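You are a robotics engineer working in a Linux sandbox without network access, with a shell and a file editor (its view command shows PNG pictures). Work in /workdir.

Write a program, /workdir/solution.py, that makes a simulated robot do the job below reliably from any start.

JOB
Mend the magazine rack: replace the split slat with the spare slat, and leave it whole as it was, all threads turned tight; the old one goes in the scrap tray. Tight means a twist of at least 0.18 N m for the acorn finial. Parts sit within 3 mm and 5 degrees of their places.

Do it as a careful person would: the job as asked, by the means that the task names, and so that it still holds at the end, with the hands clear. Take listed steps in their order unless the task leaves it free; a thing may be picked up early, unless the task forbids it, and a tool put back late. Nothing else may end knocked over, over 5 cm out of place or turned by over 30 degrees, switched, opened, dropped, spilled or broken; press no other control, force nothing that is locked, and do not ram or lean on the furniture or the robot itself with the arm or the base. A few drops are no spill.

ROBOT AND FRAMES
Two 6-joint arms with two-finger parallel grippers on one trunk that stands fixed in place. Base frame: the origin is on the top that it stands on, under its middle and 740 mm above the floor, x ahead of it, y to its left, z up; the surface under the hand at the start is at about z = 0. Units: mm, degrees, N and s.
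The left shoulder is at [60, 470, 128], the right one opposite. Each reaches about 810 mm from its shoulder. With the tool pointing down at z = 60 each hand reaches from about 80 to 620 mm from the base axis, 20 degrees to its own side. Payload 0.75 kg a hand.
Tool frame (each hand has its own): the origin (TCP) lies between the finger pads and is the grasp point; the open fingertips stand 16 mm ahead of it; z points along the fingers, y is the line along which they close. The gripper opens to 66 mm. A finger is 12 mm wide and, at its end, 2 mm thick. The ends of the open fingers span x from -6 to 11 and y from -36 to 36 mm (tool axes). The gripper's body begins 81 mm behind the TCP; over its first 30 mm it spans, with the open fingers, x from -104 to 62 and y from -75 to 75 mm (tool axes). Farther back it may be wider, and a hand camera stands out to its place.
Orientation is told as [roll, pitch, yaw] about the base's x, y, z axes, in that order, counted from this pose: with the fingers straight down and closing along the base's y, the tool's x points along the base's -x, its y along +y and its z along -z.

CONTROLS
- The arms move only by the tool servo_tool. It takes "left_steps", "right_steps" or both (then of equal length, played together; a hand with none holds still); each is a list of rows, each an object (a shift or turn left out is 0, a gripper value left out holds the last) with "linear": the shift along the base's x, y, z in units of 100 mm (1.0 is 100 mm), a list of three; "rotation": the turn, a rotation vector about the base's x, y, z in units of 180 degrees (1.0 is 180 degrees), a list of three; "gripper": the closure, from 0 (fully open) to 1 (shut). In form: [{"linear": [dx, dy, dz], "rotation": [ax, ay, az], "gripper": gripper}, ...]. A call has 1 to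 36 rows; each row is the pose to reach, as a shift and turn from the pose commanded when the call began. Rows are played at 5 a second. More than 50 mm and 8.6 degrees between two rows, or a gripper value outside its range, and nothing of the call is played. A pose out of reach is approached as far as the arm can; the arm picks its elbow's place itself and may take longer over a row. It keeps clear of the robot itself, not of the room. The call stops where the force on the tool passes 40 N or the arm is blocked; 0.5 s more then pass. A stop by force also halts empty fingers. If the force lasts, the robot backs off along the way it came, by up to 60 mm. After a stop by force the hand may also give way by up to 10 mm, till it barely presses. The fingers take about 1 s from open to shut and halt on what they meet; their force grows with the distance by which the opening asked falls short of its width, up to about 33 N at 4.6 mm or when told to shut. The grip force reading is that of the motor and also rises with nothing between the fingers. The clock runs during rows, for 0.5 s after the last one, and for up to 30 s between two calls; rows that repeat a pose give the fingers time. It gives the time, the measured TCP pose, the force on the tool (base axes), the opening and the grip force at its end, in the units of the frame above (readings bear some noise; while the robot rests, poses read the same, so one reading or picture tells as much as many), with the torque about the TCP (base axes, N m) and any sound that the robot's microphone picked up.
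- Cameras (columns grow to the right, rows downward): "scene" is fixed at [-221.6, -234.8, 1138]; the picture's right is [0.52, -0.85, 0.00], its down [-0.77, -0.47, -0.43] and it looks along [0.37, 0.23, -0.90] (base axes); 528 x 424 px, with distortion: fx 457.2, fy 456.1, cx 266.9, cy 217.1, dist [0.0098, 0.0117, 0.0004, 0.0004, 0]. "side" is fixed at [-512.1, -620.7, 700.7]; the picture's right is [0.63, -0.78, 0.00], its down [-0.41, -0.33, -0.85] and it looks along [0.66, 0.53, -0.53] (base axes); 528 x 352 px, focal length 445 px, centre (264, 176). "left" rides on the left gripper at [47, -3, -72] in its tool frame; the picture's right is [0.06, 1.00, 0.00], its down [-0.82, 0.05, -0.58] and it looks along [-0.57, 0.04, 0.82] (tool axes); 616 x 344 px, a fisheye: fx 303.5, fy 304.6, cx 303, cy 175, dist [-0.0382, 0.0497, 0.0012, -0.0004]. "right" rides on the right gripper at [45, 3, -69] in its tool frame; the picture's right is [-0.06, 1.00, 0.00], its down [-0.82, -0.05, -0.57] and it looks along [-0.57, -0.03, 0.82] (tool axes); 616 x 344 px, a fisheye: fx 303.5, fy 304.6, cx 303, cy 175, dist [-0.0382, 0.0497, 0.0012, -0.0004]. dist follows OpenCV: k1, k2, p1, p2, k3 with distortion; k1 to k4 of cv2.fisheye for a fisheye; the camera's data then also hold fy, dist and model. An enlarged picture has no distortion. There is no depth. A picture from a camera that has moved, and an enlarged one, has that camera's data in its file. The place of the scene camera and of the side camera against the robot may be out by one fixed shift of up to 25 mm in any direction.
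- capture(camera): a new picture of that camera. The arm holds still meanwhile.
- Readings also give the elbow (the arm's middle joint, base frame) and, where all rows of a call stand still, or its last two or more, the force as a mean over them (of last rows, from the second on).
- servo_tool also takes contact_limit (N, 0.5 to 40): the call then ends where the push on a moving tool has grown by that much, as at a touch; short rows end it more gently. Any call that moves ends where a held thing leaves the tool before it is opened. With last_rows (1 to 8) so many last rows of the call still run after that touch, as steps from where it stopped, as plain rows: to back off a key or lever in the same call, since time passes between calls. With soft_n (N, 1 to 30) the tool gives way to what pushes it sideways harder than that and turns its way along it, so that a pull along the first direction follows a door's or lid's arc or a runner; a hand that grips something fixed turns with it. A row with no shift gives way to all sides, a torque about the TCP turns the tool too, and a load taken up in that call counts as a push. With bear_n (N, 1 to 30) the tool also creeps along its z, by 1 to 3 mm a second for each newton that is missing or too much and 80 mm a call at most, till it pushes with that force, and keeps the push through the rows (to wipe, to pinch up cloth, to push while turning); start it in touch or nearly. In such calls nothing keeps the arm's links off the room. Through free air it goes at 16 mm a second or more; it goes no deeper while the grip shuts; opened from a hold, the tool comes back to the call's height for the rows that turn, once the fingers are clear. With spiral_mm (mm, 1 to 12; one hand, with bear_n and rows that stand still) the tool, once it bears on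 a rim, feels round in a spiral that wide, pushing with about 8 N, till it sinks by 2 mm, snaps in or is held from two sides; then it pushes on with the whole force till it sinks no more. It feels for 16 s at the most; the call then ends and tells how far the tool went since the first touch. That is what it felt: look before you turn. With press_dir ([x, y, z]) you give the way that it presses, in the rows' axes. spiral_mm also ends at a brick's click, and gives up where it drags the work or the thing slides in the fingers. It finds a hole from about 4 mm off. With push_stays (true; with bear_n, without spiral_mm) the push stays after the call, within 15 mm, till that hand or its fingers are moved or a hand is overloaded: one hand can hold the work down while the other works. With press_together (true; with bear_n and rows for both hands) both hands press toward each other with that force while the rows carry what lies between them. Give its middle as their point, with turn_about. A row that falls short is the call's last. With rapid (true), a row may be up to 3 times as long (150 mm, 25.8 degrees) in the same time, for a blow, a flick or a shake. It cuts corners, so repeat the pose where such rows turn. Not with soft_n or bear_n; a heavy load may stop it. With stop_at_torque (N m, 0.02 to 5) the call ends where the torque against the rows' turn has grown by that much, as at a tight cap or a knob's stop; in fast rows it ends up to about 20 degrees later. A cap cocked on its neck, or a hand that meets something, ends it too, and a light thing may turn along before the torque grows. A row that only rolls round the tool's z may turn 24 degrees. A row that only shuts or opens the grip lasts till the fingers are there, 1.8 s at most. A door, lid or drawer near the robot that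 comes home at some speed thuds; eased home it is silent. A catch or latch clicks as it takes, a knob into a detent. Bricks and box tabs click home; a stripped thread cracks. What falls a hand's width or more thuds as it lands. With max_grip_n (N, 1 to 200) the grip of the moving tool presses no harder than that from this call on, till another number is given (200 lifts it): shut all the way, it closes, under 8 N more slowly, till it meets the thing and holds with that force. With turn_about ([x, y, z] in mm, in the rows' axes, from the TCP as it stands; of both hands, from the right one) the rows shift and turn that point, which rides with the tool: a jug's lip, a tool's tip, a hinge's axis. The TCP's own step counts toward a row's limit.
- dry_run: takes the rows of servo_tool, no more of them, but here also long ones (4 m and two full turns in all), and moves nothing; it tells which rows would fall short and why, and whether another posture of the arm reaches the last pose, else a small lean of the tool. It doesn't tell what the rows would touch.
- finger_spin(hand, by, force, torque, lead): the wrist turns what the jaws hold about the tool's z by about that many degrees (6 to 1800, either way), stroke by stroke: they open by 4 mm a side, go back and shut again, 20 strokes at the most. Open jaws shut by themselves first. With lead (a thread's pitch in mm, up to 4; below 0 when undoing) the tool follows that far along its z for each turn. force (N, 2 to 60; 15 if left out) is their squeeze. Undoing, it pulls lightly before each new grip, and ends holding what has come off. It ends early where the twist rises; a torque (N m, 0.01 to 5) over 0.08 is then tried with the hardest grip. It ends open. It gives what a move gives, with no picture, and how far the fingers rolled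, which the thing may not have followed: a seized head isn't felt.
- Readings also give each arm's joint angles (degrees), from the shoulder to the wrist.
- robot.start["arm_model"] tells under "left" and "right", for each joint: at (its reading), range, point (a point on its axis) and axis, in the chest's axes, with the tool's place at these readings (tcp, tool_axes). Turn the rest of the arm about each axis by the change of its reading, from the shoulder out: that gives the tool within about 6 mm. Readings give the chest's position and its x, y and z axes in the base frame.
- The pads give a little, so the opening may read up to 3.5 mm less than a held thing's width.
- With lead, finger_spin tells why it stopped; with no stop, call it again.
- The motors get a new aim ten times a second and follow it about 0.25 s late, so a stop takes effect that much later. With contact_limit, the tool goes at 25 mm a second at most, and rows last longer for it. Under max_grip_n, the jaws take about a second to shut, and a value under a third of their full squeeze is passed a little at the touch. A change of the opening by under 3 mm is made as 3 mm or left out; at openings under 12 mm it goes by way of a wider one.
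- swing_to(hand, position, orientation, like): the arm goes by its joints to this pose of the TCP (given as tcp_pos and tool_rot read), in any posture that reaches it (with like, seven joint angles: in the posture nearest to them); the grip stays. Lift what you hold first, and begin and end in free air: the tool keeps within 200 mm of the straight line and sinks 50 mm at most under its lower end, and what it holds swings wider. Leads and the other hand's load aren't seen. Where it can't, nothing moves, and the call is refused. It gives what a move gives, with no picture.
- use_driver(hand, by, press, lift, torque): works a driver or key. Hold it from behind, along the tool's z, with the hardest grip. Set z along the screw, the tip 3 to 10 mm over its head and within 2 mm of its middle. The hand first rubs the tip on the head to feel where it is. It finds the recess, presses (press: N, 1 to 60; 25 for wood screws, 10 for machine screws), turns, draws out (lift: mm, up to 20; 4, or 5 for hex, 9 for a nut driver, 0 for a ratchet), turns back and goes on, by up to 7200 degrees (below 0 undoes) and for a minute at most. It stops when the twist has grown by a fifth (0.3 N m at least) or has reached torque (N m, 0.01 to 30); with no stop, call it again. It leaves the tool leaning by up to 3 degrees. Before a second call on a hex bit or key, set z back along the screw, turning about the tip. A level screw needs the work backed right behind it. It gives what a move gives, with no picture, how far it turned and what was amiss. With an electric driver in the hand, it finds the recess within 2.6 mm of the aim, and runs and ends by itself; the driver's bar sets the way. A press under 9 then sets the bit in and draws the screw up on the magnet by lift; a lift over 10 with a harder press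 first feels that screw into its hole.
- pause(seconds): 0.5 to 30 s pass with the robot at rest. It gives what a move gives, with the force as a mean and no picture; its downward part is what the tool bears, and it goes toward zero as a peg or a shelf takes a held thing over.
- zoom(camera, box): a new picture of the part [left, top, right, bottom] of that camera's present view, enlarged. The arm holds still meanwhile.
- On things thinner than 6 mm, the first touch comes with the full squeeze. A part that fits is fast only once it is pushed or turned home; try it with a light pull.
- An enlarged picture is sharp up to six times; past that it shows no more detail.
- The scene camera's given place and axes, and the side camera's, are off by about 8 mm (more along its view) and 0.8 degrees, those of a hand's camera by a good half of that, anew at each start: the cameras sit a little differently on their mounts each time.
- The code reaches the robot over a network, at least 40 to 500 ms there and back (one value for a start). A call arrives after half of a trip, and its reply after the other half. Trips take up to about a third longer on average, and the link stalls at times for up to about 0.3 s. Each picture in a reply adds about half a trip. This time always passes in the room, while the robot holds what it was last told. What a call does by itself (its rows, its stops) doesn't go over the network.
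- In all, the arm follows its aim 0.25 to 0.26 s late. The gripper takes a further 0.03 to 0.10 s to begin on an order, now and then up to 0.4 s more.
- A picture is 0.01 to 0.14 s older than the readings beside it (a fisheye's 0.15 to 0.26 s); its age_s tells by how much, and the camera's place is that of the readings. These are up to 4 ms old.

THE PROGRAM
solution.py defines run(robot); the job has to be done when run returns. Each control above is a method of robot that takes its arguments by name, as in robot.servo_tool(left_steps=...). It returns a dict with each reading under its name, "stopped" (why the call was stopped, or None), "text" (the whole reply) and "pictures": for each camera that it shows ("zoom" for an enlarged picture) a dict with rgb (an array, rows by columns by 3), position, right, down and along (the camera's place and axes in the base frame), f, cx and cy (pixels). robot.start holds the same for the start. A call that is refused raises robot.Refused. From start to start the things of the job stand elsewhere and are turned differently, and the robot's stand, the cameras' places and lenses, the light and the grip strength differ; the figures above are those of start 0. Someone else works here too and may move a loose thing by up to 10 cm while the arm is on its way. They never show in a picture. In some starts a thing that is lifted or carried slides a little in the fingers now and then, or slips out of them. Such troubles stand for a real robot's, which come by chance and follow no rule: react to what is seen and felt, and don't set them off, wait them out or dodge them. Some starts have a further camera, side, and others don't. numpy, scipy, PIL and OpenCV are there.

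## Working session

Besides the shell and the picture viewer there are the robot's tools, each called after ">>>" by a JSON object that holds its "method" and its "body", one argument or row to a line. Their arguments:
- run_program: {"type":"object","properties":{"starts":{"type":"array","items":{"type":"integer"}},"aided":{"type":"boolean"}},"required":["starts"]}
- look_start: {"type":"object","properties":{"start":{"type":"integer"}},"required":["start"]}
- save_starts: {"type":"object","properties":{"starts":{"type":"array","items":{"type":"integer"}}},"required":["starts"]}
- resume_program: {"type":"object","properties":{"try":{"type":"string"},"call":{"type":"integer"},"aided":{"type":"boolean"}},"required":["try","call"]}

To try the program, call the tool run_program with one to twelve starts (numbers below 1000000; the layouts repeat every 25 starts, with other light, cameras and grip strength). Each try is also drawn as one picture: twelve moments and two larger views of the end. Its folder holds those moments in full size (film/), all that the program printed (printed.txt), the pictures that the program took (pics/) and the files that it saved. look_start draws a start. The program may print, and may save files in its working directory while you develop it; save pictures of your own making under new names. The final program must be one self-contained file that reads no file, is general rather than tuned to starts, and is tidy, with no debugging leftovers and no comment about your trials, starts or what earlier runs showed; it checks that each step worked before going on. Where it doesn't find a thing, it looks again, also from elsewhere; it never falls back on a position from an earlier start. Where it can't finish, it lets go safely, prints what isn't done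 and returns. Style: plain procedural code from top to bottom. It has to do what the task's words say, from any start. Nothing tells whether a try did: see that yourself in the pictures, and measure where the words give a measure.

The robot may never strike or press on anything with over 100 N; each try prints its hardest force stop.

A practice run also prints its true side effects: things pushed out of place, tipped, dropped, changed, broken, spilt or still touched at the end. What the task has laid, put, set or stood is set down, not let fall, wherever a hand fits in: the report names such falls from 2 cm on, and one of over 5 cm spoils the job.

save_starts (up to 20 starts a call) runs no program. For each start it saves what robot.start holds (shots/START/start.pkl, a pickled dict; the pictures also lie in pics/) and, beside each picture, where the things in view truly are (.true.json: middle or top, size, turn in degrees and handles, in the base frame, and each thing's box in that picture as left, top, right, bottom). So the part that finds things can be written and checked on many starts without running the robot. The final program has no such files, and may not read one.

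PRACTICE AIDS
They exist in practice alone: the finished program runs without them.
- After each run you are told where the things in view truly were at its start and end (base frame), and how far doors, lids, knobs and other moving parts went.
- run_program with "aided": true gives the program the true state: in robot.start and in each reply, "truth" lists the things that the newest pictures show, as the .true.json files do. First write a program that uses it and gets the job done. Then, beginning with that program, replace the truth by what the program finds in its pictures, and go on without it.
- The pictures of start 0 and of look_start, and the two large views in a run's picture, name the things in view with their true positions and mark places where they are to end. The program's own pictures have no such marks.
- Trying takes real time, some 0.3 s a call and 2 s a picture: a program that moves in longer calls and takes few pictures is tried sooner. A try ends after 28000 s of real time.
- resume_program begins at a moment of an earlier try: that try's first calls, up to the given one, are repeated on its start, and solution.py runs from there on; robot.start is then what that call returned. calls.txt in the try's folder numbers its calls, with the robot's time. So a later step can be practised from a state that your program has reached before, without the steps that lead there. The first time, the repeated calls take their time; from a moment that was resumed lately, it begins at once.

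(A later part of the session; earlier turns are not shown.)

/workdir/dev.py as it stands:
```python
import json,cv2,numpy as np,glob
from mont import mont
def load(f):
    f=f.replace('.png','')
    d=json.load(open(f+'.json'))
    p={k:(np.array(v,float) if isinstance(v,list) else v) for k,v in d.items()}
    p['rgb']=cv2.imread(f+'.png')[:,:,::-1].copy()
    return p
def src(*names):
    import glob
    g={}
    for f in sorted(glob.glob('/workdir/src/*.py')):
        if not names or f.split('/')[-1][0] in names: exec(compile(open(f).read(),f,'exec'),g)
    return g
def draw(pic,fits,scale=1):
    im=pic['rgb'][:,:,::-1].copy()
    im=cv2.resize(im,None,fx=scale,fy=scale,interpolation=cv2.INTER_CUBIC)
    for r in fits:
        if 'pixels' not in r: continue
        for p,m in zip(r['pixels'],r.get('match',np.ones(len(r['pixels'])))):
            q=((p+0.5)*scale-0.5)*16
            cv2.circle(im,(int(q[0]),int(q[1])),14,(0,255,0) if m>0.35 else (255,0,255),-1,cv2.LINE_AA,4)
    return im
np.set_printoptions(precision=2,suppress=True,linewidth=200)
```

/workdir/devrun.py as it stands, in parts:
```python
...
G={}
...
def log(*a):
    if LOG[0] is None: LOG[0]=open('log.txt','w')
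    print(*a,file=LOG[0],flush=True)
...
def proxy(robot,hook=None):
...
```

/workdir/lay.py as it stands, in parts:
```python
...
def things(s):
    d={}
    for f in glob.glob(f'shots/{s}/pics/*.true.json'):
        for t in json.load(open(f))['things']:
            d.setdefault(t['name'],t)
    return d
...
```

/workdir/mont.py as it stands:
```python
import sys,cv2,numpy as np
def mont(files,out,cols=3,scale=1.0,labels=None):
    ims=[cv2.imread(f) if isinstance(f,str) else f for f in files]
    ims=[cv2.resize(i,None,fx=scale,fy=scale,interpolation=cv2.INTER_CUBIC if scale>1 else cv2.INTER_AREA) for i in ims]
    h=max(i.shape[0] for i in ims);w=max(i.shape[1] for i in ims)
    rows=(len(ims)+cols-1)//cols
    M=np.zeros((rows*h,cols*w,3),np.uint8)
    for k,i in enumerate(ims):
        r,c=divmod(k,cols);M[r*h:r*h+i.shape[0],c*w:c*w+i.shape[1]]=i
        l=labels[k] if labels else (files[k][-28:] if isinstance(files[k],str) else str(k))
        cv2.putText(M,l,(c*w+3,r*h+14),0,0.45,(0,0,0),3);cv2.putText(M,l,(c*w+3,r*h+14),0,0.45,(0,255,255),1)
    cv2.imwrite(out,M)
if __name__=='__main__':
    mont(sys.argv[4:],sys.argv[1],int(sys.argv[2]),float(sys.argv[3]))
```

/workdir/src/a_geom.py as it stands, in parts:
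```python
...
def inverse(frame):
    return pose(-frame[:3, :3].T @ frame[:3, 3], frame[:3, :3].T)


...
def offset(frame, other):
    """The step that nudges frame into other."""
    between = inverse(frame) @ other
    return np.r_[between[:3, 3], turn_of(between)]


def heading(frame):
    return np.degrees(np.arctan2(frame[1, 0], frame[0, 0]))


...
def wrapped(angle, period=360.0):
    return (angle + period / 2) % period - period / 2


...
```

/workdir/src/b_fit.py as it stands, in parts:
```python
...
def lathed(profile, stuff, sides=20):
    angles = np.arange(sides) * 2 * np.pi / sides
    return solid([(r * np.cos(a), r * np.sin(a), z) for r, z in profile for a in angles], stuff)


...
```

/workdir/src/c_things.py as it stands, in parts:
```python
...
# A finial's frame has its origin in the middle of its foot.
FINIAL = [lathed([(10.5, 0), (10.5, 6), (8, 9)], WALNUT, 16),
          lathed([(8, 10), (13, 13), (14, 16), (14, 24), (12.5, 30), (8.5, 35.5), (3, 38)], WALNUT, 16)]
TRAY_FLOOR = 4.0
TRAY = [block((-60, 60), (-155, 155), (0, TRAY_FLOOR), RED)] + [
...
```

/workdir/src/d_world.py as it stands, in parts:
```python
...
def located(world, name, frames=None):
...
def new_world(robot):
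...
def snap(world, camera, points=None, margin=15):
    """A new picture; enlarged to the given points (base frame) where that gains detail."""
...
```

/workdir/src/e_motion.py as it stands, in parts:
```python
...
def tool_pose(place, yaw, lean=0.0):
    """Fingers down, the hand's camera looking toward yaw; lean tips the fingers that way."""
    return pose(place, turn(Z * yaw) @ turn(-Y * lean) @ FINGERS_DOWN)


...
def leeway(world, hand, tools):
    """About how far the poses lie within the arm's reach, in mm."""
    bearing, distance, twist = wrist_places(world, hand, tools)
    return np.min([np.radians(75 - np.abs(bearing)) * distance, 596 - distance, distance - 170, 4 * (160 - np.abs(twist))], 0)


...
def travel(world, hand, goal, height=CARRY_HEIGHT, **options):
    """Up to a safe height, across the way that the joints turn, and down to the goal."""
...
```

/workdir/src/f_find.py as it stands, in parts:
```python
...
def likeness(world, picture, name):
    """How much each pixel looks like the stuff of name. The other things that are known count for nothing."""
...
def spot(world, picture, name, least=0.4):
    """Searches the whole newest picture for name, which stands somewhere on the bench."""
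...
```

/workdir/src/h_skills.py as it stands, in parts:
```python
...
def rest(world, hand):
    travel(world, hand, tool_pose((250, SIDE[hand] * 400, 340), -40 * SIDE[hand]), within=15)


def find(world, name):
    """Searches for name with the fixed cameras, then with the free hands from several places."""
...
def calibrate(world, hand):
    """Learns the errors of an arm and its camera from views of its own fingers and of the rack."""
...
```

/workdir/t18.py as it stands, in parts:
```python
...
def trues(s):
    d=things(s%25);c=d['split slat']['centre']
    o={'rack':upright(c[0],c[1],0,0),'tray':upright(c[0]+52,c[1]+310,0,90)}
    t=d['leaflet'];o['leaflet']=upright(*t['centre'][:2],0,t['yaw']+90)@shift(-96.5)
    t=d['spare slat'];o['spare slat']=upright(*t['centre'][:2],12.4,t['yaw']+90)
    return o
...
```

```bash
cd /workdir; python3 - <<'E'
from lay import things
for s in range(25):
    t=things(s)
    f=lambda n:'%4d %4d %4d'%(*t[n]['centre'][:2],t[n]['yaw']) if n in t else '      -       '
    print('%2d'%s,'|',f('split slat'),'| spare',f('spare slat'),'| leaf',f('leaflet'))
E
```

```text
 0 |   78  -50  -90 | spare  106 -298   -3 | leaf  432 -390 -105
 1 |   78  -50  -90 | spare  122 -318  -22 | leaf  445 -363  -84
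 2 |   78  -50  -90 | spare  140 -295    5 | leaf  469 -336  -91
 3 |   78  -50  -90 | spare  122 -317 -175 | leaf  458 -313  -94
 4 |   78 -100  -90 | spare   75 -330 -169 | leaf  475 -359  -93
 5 |  128 -100  -90 | spare  261 -442   71 | leaf  484 -344  -82
 6 |   78  -50  -90 | spare   82 -309 -167 | leaf  459 -442  -84
 7 |  128  -50  -90 | spare  192 -315  172 | leaf  496 -335  -79
 8 |  128  -50  -90 | spare  248 -274  168 | leaf  520 -453  -89
 9 |  128 -100  -90 | spare  323 -295  -86 | leaf  492 -476 -100
10 |  128 -100  -90 | spare  116 -340   -4 | leaf  416 -369  -96
11 |  128 -100  -90 | spare  104 -324  180 | leaf  424 -514  -93
12 |   78 -100  -90 | spare   78 -330  -10 | leaf  414 -437  -96
13 |  128 -100  -90 | spare  126 -319  175 | leaf  523 -506  -93
14 |   78  -50  -90 | spare  110 -304   13 | leaf  450 -406 -100
15 |  128 -100  -90 | spare  176 -330  179 | leaf  474 -434  -87
16 |   78  -50  -90 | spare   52 -336   11 | leaf  348 -441  -92
17 |   78  -50  -90 | spare   54 -287   20 | leaf  445 -301  -80
18 |   78  -50  -90 | spare   69 -279  -16 | leaf  475 -406  -89
19 |  128  -50  -90 | spare  125 -290  -21 | leaf  507 -424  -92
20 |  128 -100  -90 | spare  119 -317 -180 | leaf  486 -439  -95
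21 |   78  -50  -90 | spare  106 -330  -11 | leaf  384 -330  -79
22 |  128 -100  -90 | spare  153 -323 -175 | leaf  520 -496  -86
23 |  128 -100  -90 | spare  101 -308   14 | leaf  470 -448  -91
24 |  128  -50  -90 | spare  157 -314  179 | leaf  507 -438  -89
```

View /workdir/v/t22.png

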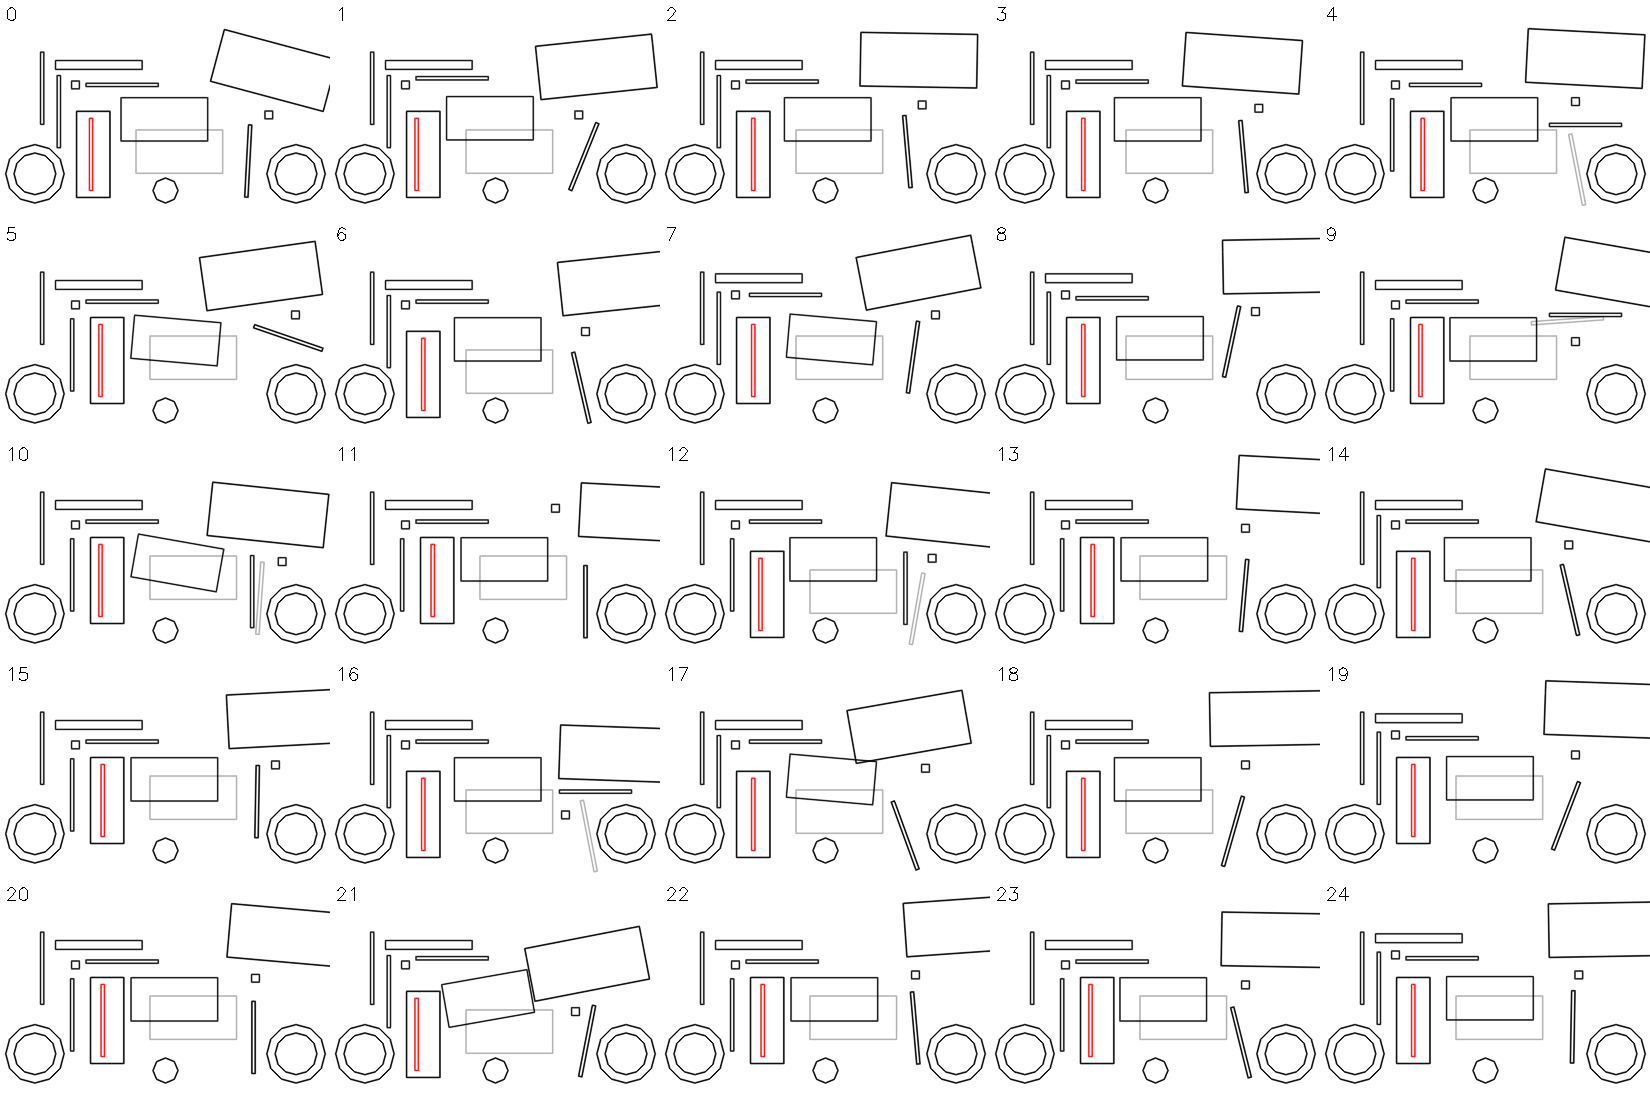

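```bash
cd /workdir; cp -r src src_v2; python3 - <<'E'
s=open('src/c_things.py').read()
a=s.index('FINIAL = ['); b=s.index('TRAY_FLOOR =')
s=s[:a]+'''FINIAL = [lathed(profile, WALNUT) for profile in (
    [(11, 0), (11, 3.8), (9.2, 7.6)], [(9.2, 7.6), (11.2, 12.5)], [(11.2, 12.5), (14.1, 15.2), (14.1, 26.2), (10.7, 33.1), (3.6, 38)])]
'''+s[b:]
open('src/c_things.py','w').write(s)
E
cat > solution.py <<'E'
import sys; sys.path.insert(0,'/workdir')
import devrun; globals().update({k:v for k,v in devrun.G.items() if not k.startswith('__')})
import pickle
def run(robot):
    w=new_world(devrun.proxy(robot))
    assert any(find(w,'rack'))
    for hand in HANDS: calibrate(w,hand); rest(w,hand)
    k=0
    for hand in HANDS:
        s=SIDE[hand]
        for (x,y,z),yaw,lean in (((330,330,320),150,0),((360,170,330),195,0),((330,200,330),45,10),((230,190,330),-50,10),((190,400,320),20,15)):
            T=tool_pose((x,s*y,z),-s*yaw,lean)
            log(hand,k,leeway(w,hand,T))
            travel(w,hand,T,within=15); p=snap(w,hand)
            pickle.dump(({q:v for q,v in w.items() if q not in('robot','lens','reading')},{q:w['reading'][q] for q in w['reading'] if q!='pictures'},p),open('view%d.pkl'%k,'wb')); k+=1
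        rest(w,hand)
E
```

```text
(no output)
```

>>> {"method": "run_program", "body": {
  "starts": [1,4,5,8,9,12,16,17,21,23],
  "aided": true
}}

```text
start 1: the program ran to its end; ended at 93 s after 45 calls; force stops 0; side effects: none; picture: runs/020_start1/film.png
truly, at the start (base frame, mm): ash slat middle [78.0, -50.0, 56.0], turned -90.0 degrees; ash slat middle [78.0, -50.0, 81.0], turned -90.0 degrees; spare slat middle [122.0, -318.0, 12.0], turned -22.0 degrees; ash slat middle [78.0, -50.0, 131.0], turned -90.0 degrees; ash slat middle [78.0, -50.0, 156.0], turned -90.0 degrees; ash slat middle [78.0, -50.0, 181.0], turned -90.0 degrees; top rail middle [78.0, -50.0, 204.0], turned -90.0 degrees; acorn finial middle [78.0, 86.0, 231.0], turned -90.0 degrees; acorn finial middle [78.0, -186.0, 231.0], turned -90.0 degrees; split slat middle [78.0, -50.0, 106.0], turned -90.0 degrees; scrap top [130.0, 260.0, 4.0], turned -90.0 degrees; leaflet middle [445.0, -363.0, 133.0], turned -84.0 degrees; magazine rack middle [141.0, -50.0, 125.0], turned -90.0 degrees; carpenter pencil middle [539.0, 457.0, 4.0], turned -84.0 degrees; scrap tray middle [130.0, 260.0, 18.0], turned -90.0 degrees
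truly, at the end (base frame, mm): ash slat middle [78.0, -50.0, 56.0], turned -90.0 degrees; ash slat middle [78.0, -50.0, 81.0], turned -90.0 degrees; spare slat middle [122.0, -318.0, 12.0], turned -22.0 degrees; ash slat middle [78.0, -50.0, 131.0], turned -90.0 degrees; ash slat middle [78.0, -50.0, 156.0], turned -90.0 degrees; ash slat middle [78.0, -50.0, 181.0], turned -90.0 degrees; top rail middle [78.0, -50.0, 204.0], turned -90.0 degrees; acorn finial middle [78.0, 86.0, 231.0], turned -90.0 degrees; acorn finial middle [78.0, -186.0, 231.0], turned -90.0 degrees; split slat middle [78.0, -50.0, 106.0], turned -90.0 degrees; scrap top [130.0, 260.0, 4.0], turned -90.0 degrees; leaflet middle [445.0, -363.0, 133.0], turned -84.0 degrees; scrap tray middle [130.0, 260.0, 18.0], turned -90.0 degrees; magazine rack middle [141.0, -50.0, 125.0], turned -90.0 degrees; carpenter pencil middle [539.0, 457.0, 4.0], turned -84.0 degrees

start 4: the program ran to its end; ended at 94 s after 45 calls; force stops 0; side effects: none; picture: runs/020_start4/film.png
truly, at the start (base frame, mm): ash slat middle [78.0, -100.0, 56.0], turned -90.0 degrees; ash slat middle [78.0, -100.0, 81.0], turned -90.0 degrees; spare slat middle [75.0, -330.0, 12.0], turned -169.0 degrees; ash slat middle [78.0, -100.0, 131.0], turned -90.0 degrees; ash slat middle [78.0, -100.0, 156.0], turned -90.0 degrees; ash slat middle [78.0, -100.0, 181.0], turned -90.0 degrees; top rail middle [78.0, -100.0, 204.0], turned -90.0 degrees; acorn finial middle [78.0, 36.0, 231.0], turned -90.0 degrees; acorn finial middle [78.0, -236.0, 231.0], turned -90.0 degrees; split slat middle [78.0, -100.0, 106.0], turned -90.0 degrees; scrap top [130.0, 210.0, 4.0], turned -90.0 degrees;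 leaflet middle [475.0, -359.0, 133.0], turned -93.0 degrees; magazine rack middle [141.0, -100.0, 125.0], turned -90.0 degrees; carpenter pencil middle [539.0, 407.0, 4.0], turned -84.0 degrees
truly, at the end (base frame, mm): ash slat middle [78.0, -100.0, 56.0], turned -90.0 degrees; ash slat middle [78.0, -100.0, 81.0], turned -90.0 degrees; spare slat middle [75.0, -330.0, 12.0], turned -169.0 degrees; ash slat middle [78.0, -100.0, 131.0], turned -90.0 degrees; ash slat middle [78.0, -100.0, 156.0], turned -90.0 degrees; ash slat middle [78.0, -100.0, 181.0], turned -90.0 degrees; top rail middle [78.0, -100.0, 204.0], turned -90.0 degrees; acorn finial middle [78.0, 36.0, 231.0], turned -90.0 degrees; acorn finial middle [78.0, -236.0, 231.0], turned -90.0 degrees; split slat middle [78.0, -100.0, 106.0], turned -90.0 degrees; scrap top [130.0, 210.0, 4.0], turned -90.0 degrees; leaflet middle [475.0, -359.0, 133.0], turned -93.0 degrees; magazine rack middle [141.0, -100.0, 125.0], turned -90.0 degrees; scrap tray middle [130.0, 210.0, 18.0], turned -90.0 degrees; carpenter pencil middle [539.0, 407.0, 4.0], turned -84.0 degrees

start 5: the program ran to its end; ended at 101 s after 45 calls; force stops 0; side effects: none; picture: runs/020_start5/film.png
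truly, at the start (base frame, mm): ash slat middle [128.0, -100.0, 56.0], turned -90.0 degrees; ash slat middle [128.0, -100.0, 81.0], turned -90.0 degrees; spare slat middle [261.0, -442.0, 12.0], turned 71.0 degrees; ash slat middle [128.0, -100.0, 131.0], turned -90.0 degrees; ash slat middle [128.0, -100.0, 156.0], turned -90.0 degrees; ash slat middle [128.0, -100.0, 181.0], turned -90.0 degrees; top rail middle [128.0, -100.0, 204.0], turned -90.0 degrees; acorn finial middle [128.0, 36.0, 231.0], turned -90.0 degrees; acorn finial middle [128.0, -236.0, 231.0], turned -90.0 degrees; split slat middle [128.0, -100.0, 106.0], turned -90.0 degrees; scrap top [180.0, 210.0, 4.0], turned -90.0 degrees; leaflet middle [484.0, -344.0, 133.0], turned -82.0 degrees; magazine rack middle [191.0, -100.0, 125.0], turned -90.0 degrees
truly, at the end (base frame, mm): ash slat middle [128.0, -100.0, 56.0], turned -90.0 degrees; ash slat middle [128.0, -100.0, 81.0], turned -90.0 degrees; spare slat middle [261.0, -442.0, 12.0], turned 71.0 degrees; ash slat middle [128.0, -100.0, 131.0], turned -90.0 degrees; ash slat middle [128.0, -100.0, 156.0], turned -90.0 degrees; ash slat middle [128.0, -100.0, 181.0], turned -90.0 degrees; top rail middle [128.0, -100.0, 204.0], turned -90.0 degrees; acorn finial middle [128.0, 36.0, 231.0], turned -90.0 degrees; acorn finial middle [128.0, -236.0, 231.0], turned -90.0 degrees; split slat middle [128.0, -100.0, 106.0], turned -90.0 degrees; scrap top [180.0, 210.0, 4.0], turned -90.0 degrees; leaflet middle [484.0, -344.0, 133.0], turned -82.0 degrees; scrap tray middle [180.0, 210.0, 18.0], turned -90.0 degrees; magazine rack middle [191.0, -100.0, 125.0], turned -90.0 degrees

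start 8: the program ran to its end; ended at 93 s after 46 calls; force stops 0; side effects: none; picture: runs/020_start8/film.png
truly, at the start (base frame, mm): ash slat middle [128.0, -50.0, 56.0], turned -90.0 degrees; ash slat middle [128.0, -50.0, 81.0], turned -90.0 degrees; spare slat middle [248.0, -274.0, 12.0], turned 168.0 degrees; ash slat middle [128.0, -50.0, 131.0], turned -90.0 degrees; ash slat middle [128.0, -50.0, 156.0], turned -90.0 degrees; ash slat middle [128.0, -50.0, 181.0], turned -90.0 degrees; top rail middle [128.0, -50.0, 204.0], turned -90.0 degrees; acorn finial middle [128.0, 86.0, 231.0], turned -90.0 degrees; acorn finial middle [128.0, -186.0, 231.0], turned -90.0 degrees; split slat middle [128.0, -50.0, 106.0], turned -90.0 degrees; scrap top [180.0, 260.0, 4.0], turned -90.0 degrees; magazine rack middle [191.0, -50.0, 125.0], turned -90.0 degrees; leaflet middle [520.0, -453.0, 133.0], turned -89.0 degrees; scrap tray middle [180.0, 260.0, 18.0], turned -90.0 degrees
truly, at the end (base frame, mm): ash slat middle [128.0, -50.0, 56.0], turned -90.0 degrees; ash slat middle [128.0, -50.0, 81.0], turned -90.0 degrees; spare slat middle [248.0, -274.0, 12.0], turned 168.0 degrees; ash slat middle [128.0, -50.0, 131.0], turned -90.0 degrees; ash slat middle [128.0, -50.0, 156.0], turned -90.0 degrees; ash slat middle [128.0, -50.0, 181.0], turned -90.0 degrees; top rail middle [128.0, -50.0, 204.0], turned -90.0 degrees; acorn finial middle [128.0, 86.0, 231.0], turned -90.0 degrees; acorn finial middle [128.0, -186.0, 231.0], turned -90.0 degrees; split slat middle [128.0, -50.0, 106.0], turned -90.0 degrees; scrap top [180.0, 260.0, 4.0], turned -90.0 degrees; scrap tray middle [180.0, 260.0, 18.0], turned -90.0 degrees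; leaflet middle [520.0, -453.0, 133.0], turned -89.0 degrees; magazine rack middle [191.0, -50.0, 125.0], turned -90.0 degrees

start 9: the program ran to its end; ended at 103 s after 45 calls; force stops 0; side effects: none; picture: runs/020_start9/film.png
truly, at the start (base frame, mm): ash slat middle [128.0, -100.0, 56.0], turned -90.0 degrees; ash slat middle [128.0, -100.0, 81.0], turned -90.0 degrees; spare slat middle [323.0, -295.0, 12.0], turned -86.0 degrees; ash slat middle [128.0, -100.0, 131.0], turned -90.0 degrees; ash slat middle [128.0, -100.0, 156.0], turned -90.0 degrees; ash slat middle [128.0, -100.0, 181.0], turned -90.0 degrees; top rail middle [128.0, -100.0, 204.0], turned -90.0 degrees; acorn finial middle [128.0, 36.0, 231.0], turned -90.0 degrees; acorn finial middle [128.0, -236.0, 231.0], turned -90.0 degrees; split slat middle [128.0, -100.0, 106.0], turned -90.0 degrees; scrap top [180.0, 210.0, 4.0], turned -90.0 degrees; magazine rack middle [191.0, -100.0, 125.0], turned -90.0 degrees; leaflet middle [492.0, -476.0, 133.0], turned -100.0 degrees; scrap tray middle [180.0, 210.0, 18.0], turned -90.0 degrees; carpenter pencil middle [589.0, 407.0, 4.0], turned -84.0 degrees
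truly, at the end (base frame, mm): ash slat middle [128.0, -100.0, 56.0], turned -90.0 degrees; ash slat middle [128.0, -100.0, 81.0], turned -90.0 degrees; spare slat middle [323.0, -295.0, 12.0], turned -86.0 degrees; ash slat middle [128.0, -100.0, 131.0], turned -90.0 degrees; ash slat middle [128.0, -100.0, 156.0], turned -90.0 degrees; ash slat middle [128.0, -100.0, 181.0], turned -90.0 degrees; top rail middle [128.0, -100.0, 204.0], turned -90.0 degrees; acorn finial middle [128.0, 36.0, 231.0], turned -90.0 degrees; acorn finial middle [128.0, -236.0, 231.0], turned -90.0 degrees; split slat middle [128.0, -100.0, 106.0], turned -90.0 degrees; scrap top [180.0, 210.0, 4.0], turned -90.0 degrees; leaflet middle [492.0, -476.0, 133.0], turned -100.0 degrees; magazine rack middle [191.0, -100.0, 125.0], turned -90.0 degrees; scrap tray middle [180.0, 210.0, 18.0], turned -90.0 degrees

start 12: the program ran to its end; ended at 92 s after 45 calls; force stops 0; side effects: none; picture: runs/020_start12/film.png
truly, at the start (base frame, mm): ash slat middle [78.0, -100.0, 56.0], turned -90.0 degrees; ash slat middle [78.0, -100.0, 81.0], turned -90.0 degrees; spare slat middle [78.0, -330.0, 12.0], turned -10.0 degrees; ash slat middle [78.0, -100.0, 131.0], turned -90.0 degrees; ash slat middle [78.0, -100.0, 156.0], turned -90.0 degrees; ash slat middle [78.0, -100.0, 181.0], turned -90.0 degrees; top rail middle [78.0, -100.0, 204.0], turned -90.0 degrees; acorn finial middle [78.0, 36.0, 231.0], turned -90.0 degrees; acorn finial middle [78.0, -236.0, 231.0], turned -90.0 degrees; split slat middle [78.0, -100.0, 106.0], turned -90.0 degrees; scrap top [130.0, 210.0, 4.0], turned -90.0 degrees; leaflet middle [414.0, -437.0, 133.0], turned -96.0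 degrees; magazine rack middle [141.0, -100.0, 125.0], turned -90.0 degrees; carpenter pencil middle [539.0, 407.0, 4.0], turned -84.0 degrees
truly, at the end (base frame, mm): ash slat middle [78.0, -100.0, 56.0], turned -90.0 degrees; ash slat middle [78.0, -100.0, 81.0], turned -90.0 degrees; spare slat middle [78.0, -330.0, 12.0], turned -10.0 degrees; ash slat middle [78.0, -100.0, 131.0], turned -90.0 degrees; ash slat middle [78.0, -100.0, 156.0], turned -90.0 degrees; ash slat middle [78.0, -100.0, 181.0], turned -90.0 degrees; top rail middle [78.0, -100.0, 204.0], turned -90.0 degrees; acorn finial middle [78.0, 36.0, 231.0], turned -90.0 degrees; acorn finial middle [78.0, -236.0, 231.0], turned -90.0 degrees; split slat middle [78.0, -100.0, 106.0], turned -90.0 degrees; scrap top [130.0, 210.0, 4.0], turned -90.0 degrees; leaflet middle [414.0, -437.0, 133.0], turned -96.0 degrees; magazine rack middle [141.0, -100.0, 125.0], turned -90.0 degrees; scrap tray middle [130.0, 210.0, 18.0], turned -90.0 degrees; carpenter pencil middle [539.0, 407.0, 4.0], turned -84.0 degrees

start 16: the program ran to its end; ended at 99 s after 45 calls; force stops 0; side effects: none; picture: runs/020_start16/film.png
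truly, at the start (base frame, mm): ash slat middle [78.0, -50.0, 56.0], turned -90.0 degrees; ash slat middle [78.0, -50.0, 81.0], turned -90.0 degrees; spare slat middle [52.0, -336.0, 12.0], turned 11.0 degrees; ash slat middle [78.0, -50.0, 131.0], turned -90.0 degrees; ash slat middle [78.0, -50.0, 156.0], turned -90.0 degrees; ash slat middle [78.0, -50.0, 181.0], turned -90.0 degrees; top rail middle [78.0, -50.0, 204.0], turned -90.0 degrees; acorn finial middle [78.0, 86.0, 231.0], turned -90.0 degrees; acorn finial middle [78.0, -186.0, 231.0], turned -90.0 degrees; split slat middle [78.0, -50.0, 106.0], turned -90.0 degrees; scrap top [130.0, 260.0, 4.0], turned -90.0 degrees; leaflet middle [348.0, -441.0, 133.0], turned -92.0 degrees; carpenter pencil middle [539.0, 457.0, 4.0], turned -84.0 degrees; magazine rack middle [141.0, -50.0, 125.0], turned -90.0 degrees; scrap tray middle [130.0, 260.0, 18.0], turned -90.0 degrees
truly, at the end (base frame, mm): ash slat middle [78.0, -50.0, 56.0], turned -90.0 degrees; ash slat middle [78.0, -50.0, 81.0], turned -90.0 degrees; spare slat middle [52.0, -336.0, 12.0], turned 11.0 degrees; ash slat middle [78.0, -50.0, 131.0], turned -90.0 degrees; ash slat middle [78.0, -50.0, 156.0], turned -90.0 degrees; ash slat middle [78.0, -50.0, 181.0], turned -90.0 degrees; top rail middle [78.0, -50.0, 204.0], turned -90.0 degrees; acorn finial middle [78.0, 86.0, 231.0], turned -90.0 degrees; acorn finial middle [78.0, -186.0, 231.0], turned -90.0 degrees; split slat middle [78.0, -50.0, 106.0], turned -90.0 degrees; scrap top [130.0, 260.0, 4.0], turned -90.0 degrees; leaflet middle [348.0, -441.0, 133.0], turned -92.0 degrees; scrap tray middle [130.0, 260.0, 18.0], turned -90.0 degrees; magazine rack middle [141.0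, -50.0, 125.0], turned -90.0 degrees; carpenter pencil middle [539.0, 457.0, 4.0], turned -84.0 degrees

start 17: the program ran to its end; ended at 93 s after 45 calls; force stops 0; side effects: none; picture: runs/020_start17/film.png
truly, at the start (base frame, mm): ash slat middle [78.0, -50.0, 56.0], turned -90.0 degrees; ash slat middle [78.0, -50.0, 81.0], turned -90.0 degrees; spare slat middle [54.0, -287.0, 12.0], turned 20.0 degrees; ash slat middle [78.0, -50.0, 131.0], turned -90.0 degrees; ash slat middle [78.0, -50.0, 156.0], turned -90.0 degrees; ash slat middle [78.0, -50.0, 181.0], turned -90.0 degrees; top rail middle [78.0, -50.0, 204.0], turned -90.0 degrees; acorn finial middle [78.0, 86.0, 231.0], turned -90.0 degrees; acorn finial middle [78.0, -186.0, 231.0], turned -90.0 degrees; split slat middle [78.0, -50.0, 106.0], turned -90.0 degrees; scrap top [130.0, 260.0, 4.0], turned -90.0 degrees; leaflet middle [445.0, -301.0, 133.0], turned -80.0 degrees; carpenter pencil middle [539.0, 457.0, 4.0], turned -84.0 degrees; magazine rack middle [141.0, -50.0, 125.0], turned -90.0 degrees; scrap tray middle [130.0, 260.0, 18.0], turned -90.0 degrees
truly, at the end (base frame, mm): ash slat middle [78.0, -50.0, 56.0], turned -90.0 degrees; ash slat middle [78.0, -50.0, 81.0], turned -90.0 degrees; spare slat middle [54.0, -287.0, 12.0], turned 20.0 degrees; ash slat middle [78.0, -50.0, 131.0], turned -90.0 degrees; ash slat middle [78.0, -50.0, 156.0], turned -90.0 degrees; ash slat middle [78.0, -50.0, 181.0], turned -90.0 degrees; top rail middle [78.0, -50.0, 204.0], turned -90.0 degrees; acorn finial middle [78.0, 86.0, 231.0], turned -90.0 degrees; acorn finial middle [78.0, -186.0, 231.0], turned -90.0 degrees; split slat middle [78.0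, -50.0, 106.0], turned -90.0 degrees; scrap top [130.0, 260.0, 4.0], turned -90.0 degrees; leaflet middle [445.0, -301.0, 133.0], turned -80.0 degrees; scrap tray middle [130.0, 260.0, 18.0], turned -90.0 degrees; magazine rack middle [141.0, -50.0, 125.0], turned -90.0 degrees; carpenter pencil middle [539.0, 457.0, 4.0], turned -84.0 degrees

start 21: the program ran to its end; ended at 112 s after 45 calls; force stops 0; side effects: none; picture: runs/020_start21/film.png
truly, at the start (base frame, mm): ash slat middle [78.0, -50.0, 56.0], turned -90.0 degrees; ash slat middle [78.0, -50.0, 81.0], turned -90.0 degrees; spare slat middle [106.0, -330.0, 12.0], turned -11.0 degrees; ash slat middle [78.0, -50.0, 131.0], turned -90.0 degrees; ash slat middle [78.0, -50.0, 156.0], turned -90.0 degrees; top rail middle [78.0, -50.0, 204.0], turned -90.0 degrees; acorn finial middle [78.0, 86.0, 231.0], turned -90.0 degrees; acorn finial middle [78.0, -186.0, 231.0], turned -90.0 degrees; split slat middle [78.0, -50.0, 106.0], turned -90.0 degrees; scrap top [130.0, 260.0, 4.0], turned -90.0 degrees; leaflet middle [384.0, -330.0, 133.0], turned -79.0 degrees; magazine rack middle [141.0, -50.0, 125.0], turned -90.0 degrees; carpenter pencil middle [539.0, 457.0, 4.0], turned -84.0 degrees; scrap tray middle [130.0, 260.0, 18.0], turned -90.0 degrees
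truly, at the end (base frame, mm): ash slat middle [78.0, -50.0, 56.0], turned -90.0 degrees; ash slat middle [78.0, -50.0, 81.0], turned -90.0 degrees; spare slat middle [106.0, -330.0, 12.0], turned -11.0 degrees; ash slat middle [78.0, -50.0, 131.0], turned -90.0 degrees; ash slat middle [78.0, -50.0, 156.0], turned -90.0 degrees; ash slat middle [78.0, -50.0, 181.0], turned -90.0 degrees; top rail middle [78.0, -50.0, 204.0], turned -90.0 degrees; acorn finial middle [78.0, 86.0, 231.0], turned -90.0 degrees; acorn finial middle [78.0, -186.0, 231.0], turned -90.0 degrees; split slat middle [78.0, -50.0, 106.0], turned -90.0 degrees; scrap top [130.0, 260.0, 4.0], turned -90.0 degrees; leaflet middle [384.0, -330.0, 133.0], turned -79.0 degrees; scrap tray middle [130.0, 260.0, 18.0], turned -90.0 degrees; magazine rack middle [141.0, -50.0, 125.0], turned -90.0 degrees

start 23: the program ran to its end; ended at 101 s after 45 calls; force stops 0; side effects: none; picture: runs/020_start23/film.png
truly, at the start (base frame, mm): ash slat middle [128.0, -100.0, 56.0], turned -90.0 degrees; ash slat middle [128.0, -100.0, 81.0], turned -90.0 degrees; spare slat middle [101.0, -308.0, 12.0], turned 14.0 degrees; ash slat middle [128.0, -100.0, 131.0], turned -90.0 degrees; ash slat middle [128.0, -100.0, 156.0], turned -90.0 degrees; ash slat middle [128.0, -100.0, 181.0], turned -90.0 degrees; top rail middle [128.0, -100.0, 204.0], turned -90.0 degrees; acorn finial middle [128.0, 36.0, 231.0], turned -90.0 degrees; acorn finial middle [128.0, -236.0, 231.0], turned -90.0 degrees; split slat middle [128.0, -100.0, 106.0], turned -90.0 degrees; scrap top [180.0, 210.0, 4.0], turned -90.0 degrees; magazine rack middle [191.0, -100.0, 125.0], turned -90.0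 degrees; leaflet middle [470.0, -448.0, 133.0], turned -91.0 degrees
truly, at the end (base frame, mm): ash slat middle [128.0, -100.0, 56.0], turned -90.0 degrees; ash slat middle [128.0, -100.0, 81.0], turned -90.0 degrees; spare slat middle [101.0, -308.0, 12.0], turned 14.0 degrees; ash slat middle [128.0, -100.0, 131.0], turned -90.0 degrees; ash slat middle [128.0, -100.0, 156.0], turned -90.0 degrees; ash slat middle [128.0, -100.0, 181.0], turned -90.0 degrees; top rail middle [128.0, -100.0, 204.0], turned -90.0 degrees; acorn finial middle [128.0, 36.0, 231.0], turned -90.0 degrees; acorn finial middle [128.0, -236.0, 231.0], turned -90.0 degrees; split slat middle [128.0, -100.0, 106.0], turned -90.0 degrees; scrap top [180.0, 210.0, 4.0], turned -90.0 degrees; leaflet middle [470.0, -448.0, 133.0], turned -91.0 degrees; magazine rack middle [191.0, -100.0, 125.0], turned -90.0 degrees; scrap tray middle [180.0, 210.0, 18.0], turned -90.0 degrees
```

```bash
cd /workdir; python3 - <<'E'
import pickle,cv2,numpy as np
ims=[pickle.load(open(f'runs/020_start17/view{k}.pkl','rb'))[2]['rgb'][...,::-1] for k in range(10)]
im=np.vstack([np.hstack([ims[k],ims[k+5]]) for k in range(5)])
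cv2.imwrite('v/m.png',cv2.resize(im,None,fx=0.75,fy=0.75,interpolation=cv2.INTER_AREA))
E
```

```text
(no output)
```

View /workdir/v/m.png

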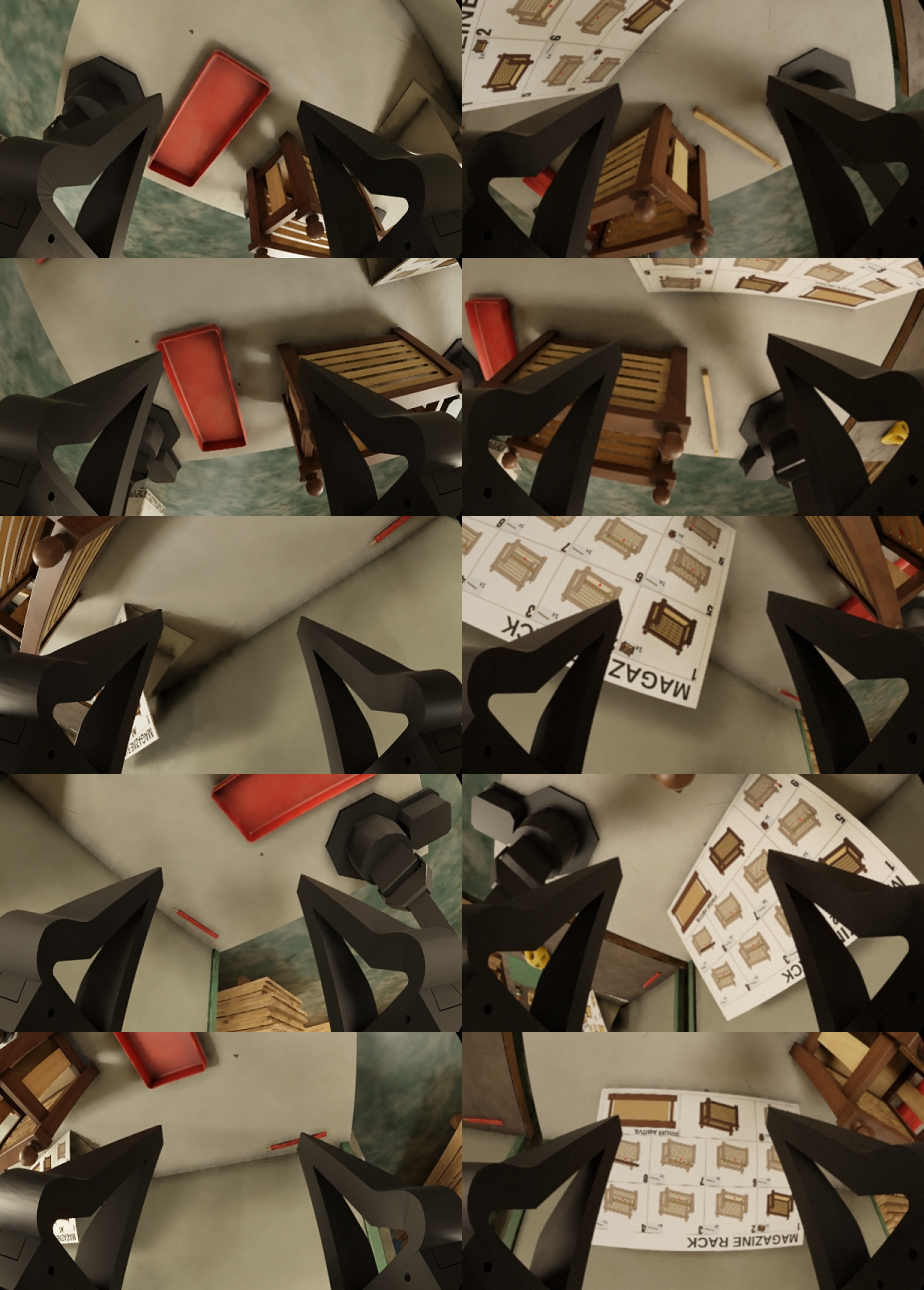

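```bash
cd /workdir; cat > t24.py <<'E'
import pickle,sys,time,copy
import devrun; from devrun import G; from t18 import trues
globals().update({k:v for k,v in G.items() if not k.startswith('__')})
last=[]
G['TRACE']=lambda w,p,n,f,st,su,g:last.append((f['share'],f['count'])); G['log']=lambda *a:None
for s in map(int,sys.argv[1:]):
    T=trues(s);out=[]
    for name,ks in (('tray',(0,1,3,6)),('spare slat',(5,6,7,8,9,0,1)),('leaflet',(5,7,8,9))):
        o=name[:5]
        for k in ks:
            w,r,p=pickle.load(open(f'runs/020_start{s}/view{k}.pkl','rb'));w['reading']=r
            D=located(w,'rack')@inverse(T['rack'])
            last.clear()
            if spot(w,p,name,0.25):
                e=offset(D@T[name],located(w,name)); o+=' [%d: %.2f/%d %.0f %.0f %.0f]'%(k,*last[-1],e[0],e[1],wrapped(heading(located(w,name))-heading(T[name]),180))
        print(s,o,flush=True)
E
(python3 t24.py 1 4 5 8 9 > v/a.txt &  python3 t24.py 12 16 17 21 23 > v/b.txt; wait); cat v/a.txt v/b.txt
```

```text
1 tray [0: 0.66/229 -1 4 -0] [1: 0.69/223 0 4 -0] [3: 0.59/65 2 -2 -0] [6: 0.63/71 0 4 1]
1 spare [5: 0.46/47 1 -0 -0] [6: 0.72/58 -4 1 0] [8: 0.33/37 -0 -114 -0]
1 leafl [5: 0.87/70 -3 3 -0] [7: 0.38/46 181 44 0] [8: 0.88/180 -2 0 -1] [9: 0.82/141 -2 1 -0]
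4 tray [0: 0.70/238 -2 5 0] [1: 0.68/156 2 4 -0] [3: 0.69/51 2 2 0] [6: 0.63/80 5 3 -0]
4 spare [5: 0.49/49 -0 0 -0] [6: 0.40/51 154 272 76]
4 leafl [5: 0.43/36 129 335 -47] [7: 0.35/39 162 54 0] [8: 0.84/134 -2 0 -1] [9: 0.82/147 -2 -0 0]
5 tray [0: 0.72/253 -1 3 0] [1: 0.68/163 0 3 -0] [3: 0.66/82 1 -1 -0] [6: 0.62/78 4 2 0]
5 spare [5: 0.41/51 -1 -1 0] [6: 0.34/38 -158 -63 28] [7: 0.34/35 -124 -428 -49] [8: 0.43/18 -7 102 3]
5 leafl [5: 0.41/38 138 331 -50] [7: 0.30/42 152 39 0] [8: 0.85/150 -1 -0 -0]
8 tray [0: 0.70/253 -1 4 0] [1: 0.72/251 2 5 0] [3: 0.65/110 3 2 1] [6: 0.32/29 7 6 -6]
8 spare [5: 0.53/64 -1 -2 0] [6: 0.64/64 -0 -10 0] [9: 0.71/57 3 -3 -0] [0: 0.31/9 -117 250 31] [1: 0.53/21 3 137 -2]
8 leafl [8: 0.82/103 -2 1 -1] [9: 0.81/127 -4 -1 -0]
9 tray [0: 0.72/251 -6 2 1] [1: 0.70/169 -0 4 0] [3: 0.65/64 2 4 0] [6: 0.60/84 6 3 0]
9 spare [5: 0.47/50 1 2 0] [6: 0.29/35 11 22 -0] [7: 0.48/48 266 13 79] [9: 0.47/56 -2 -44 0] [1: 0.31/17 0 15 -0]
9 leafl [8: 0.76/103 -1 -1 -0] [9: 0.75/118 -2 0 0]
12 tray [0: 0.71/239 -3 4 0] [1: 0.68/155 1 4 -0] [3: 0.70/49 1 0 0] [6: 0.62/80 6 2 0]
12 spare [5: 0.50/63 -0 1 0] [6: 0.26/15 -98 -251 -87] [7: 0.44/55 193 -422 11]
12 leafl [5: 0.56/49 159 337 -52] [7: 0.97/62 -2 -3 -0] [8: 0.84/149 -2 -2 -1] [9: 0.78/149 -2 0 -0]
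16 tray [0: 0.69/237 -1 3 -0] [1: 0.72/221 1 3 0] [3: 0.59/68 1 -0 -0] [6: 0.60/70 5 4 1]
16 spare [5: 0.44/35 0 0 -1] [6: 0.42/33 -1 2 -1] [8: 0.41/37 -4 -66 -1]
16 leafl [5: 0.72/107 -4 2 -0] [8: 0.90/237 -1 -2 -0] [9: 0.83/128 0 0 -0]
17 tray [0: 0.65/220 -2 2 0] [1: 0.72/220 1 3 1] [3: 0.60/81 2 -1 1] [6: 0.30/32 12 5 -7]
17 spare [5: 0.72/68 -1 -0 1] [6: 0.65/71 -1 -1 1]
17 leafl [5: 0.84/33 0 1 1] [8: 0.84/123 -2 0 0] [9: 0.74/115 1 24 1]
21 tray [0: 0.68/234 -2 3 0] [1: 0.70/222 1 3 0] [3: 0.59/71 2 -0 0] [6: 0.27/28 10 -4 -8]
21 spare [5: 0.57/74 -0 -0 0] [6: 0.74/61 -2 3 -0]
21 leafl [5: 0.75/74 -3 3 0] [9: 0.60/112 -5 -85 -0]
23 tray [0: 0.73/257 -1 3 0] [1: 0.69/169 0 3 0] [3: 0.65/59 2 -0 0] [6: 0.58/87 6 0 0]
23 spare [5: 0.49/49 -0 1 -0] [6: 0.28/28 -300 -239 76] [7: 0.46/58 -29 -464 -12]
23 leafl [8: 0.84/124 1 2 -0] [9: 0.82/141 -1 -0 0]
```

```bash
cd /workdir; cat > t25.py <<'E'
import pickle,sys,time,copy
import devrun; from devrun import G; from t18 import trues; from dev import draw
globals().update({k:v for k,v in G.items() if not k.startswith('__')})
last=[]
G['TRACE']=lambda w,p,n,f,st,su,g:last.append(f); G['log']=lambda *a:None
ims=[]
for a in sys.argv[1:]:
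    s,k=a.split(':')
    w,r,p=pickle.load(open(f'runs/020_start{s}/view{k}.pkl','rb'));w['reading']=r
    L=likeness(w,p,'spare slat')
    last.clear(); spot(w,p,'spare slat',0.25)
    ims.append(np.hstack([draw(p,last[-1:]),np.repeat((L*255).astype(np.uint8)[...,None],3,2)]))
cv2.imwrite('v/m.png',np.vstack(ims))
E
python3 t25.py 1:5 16:5 5:5 4:6
```

```text
(no output)
```

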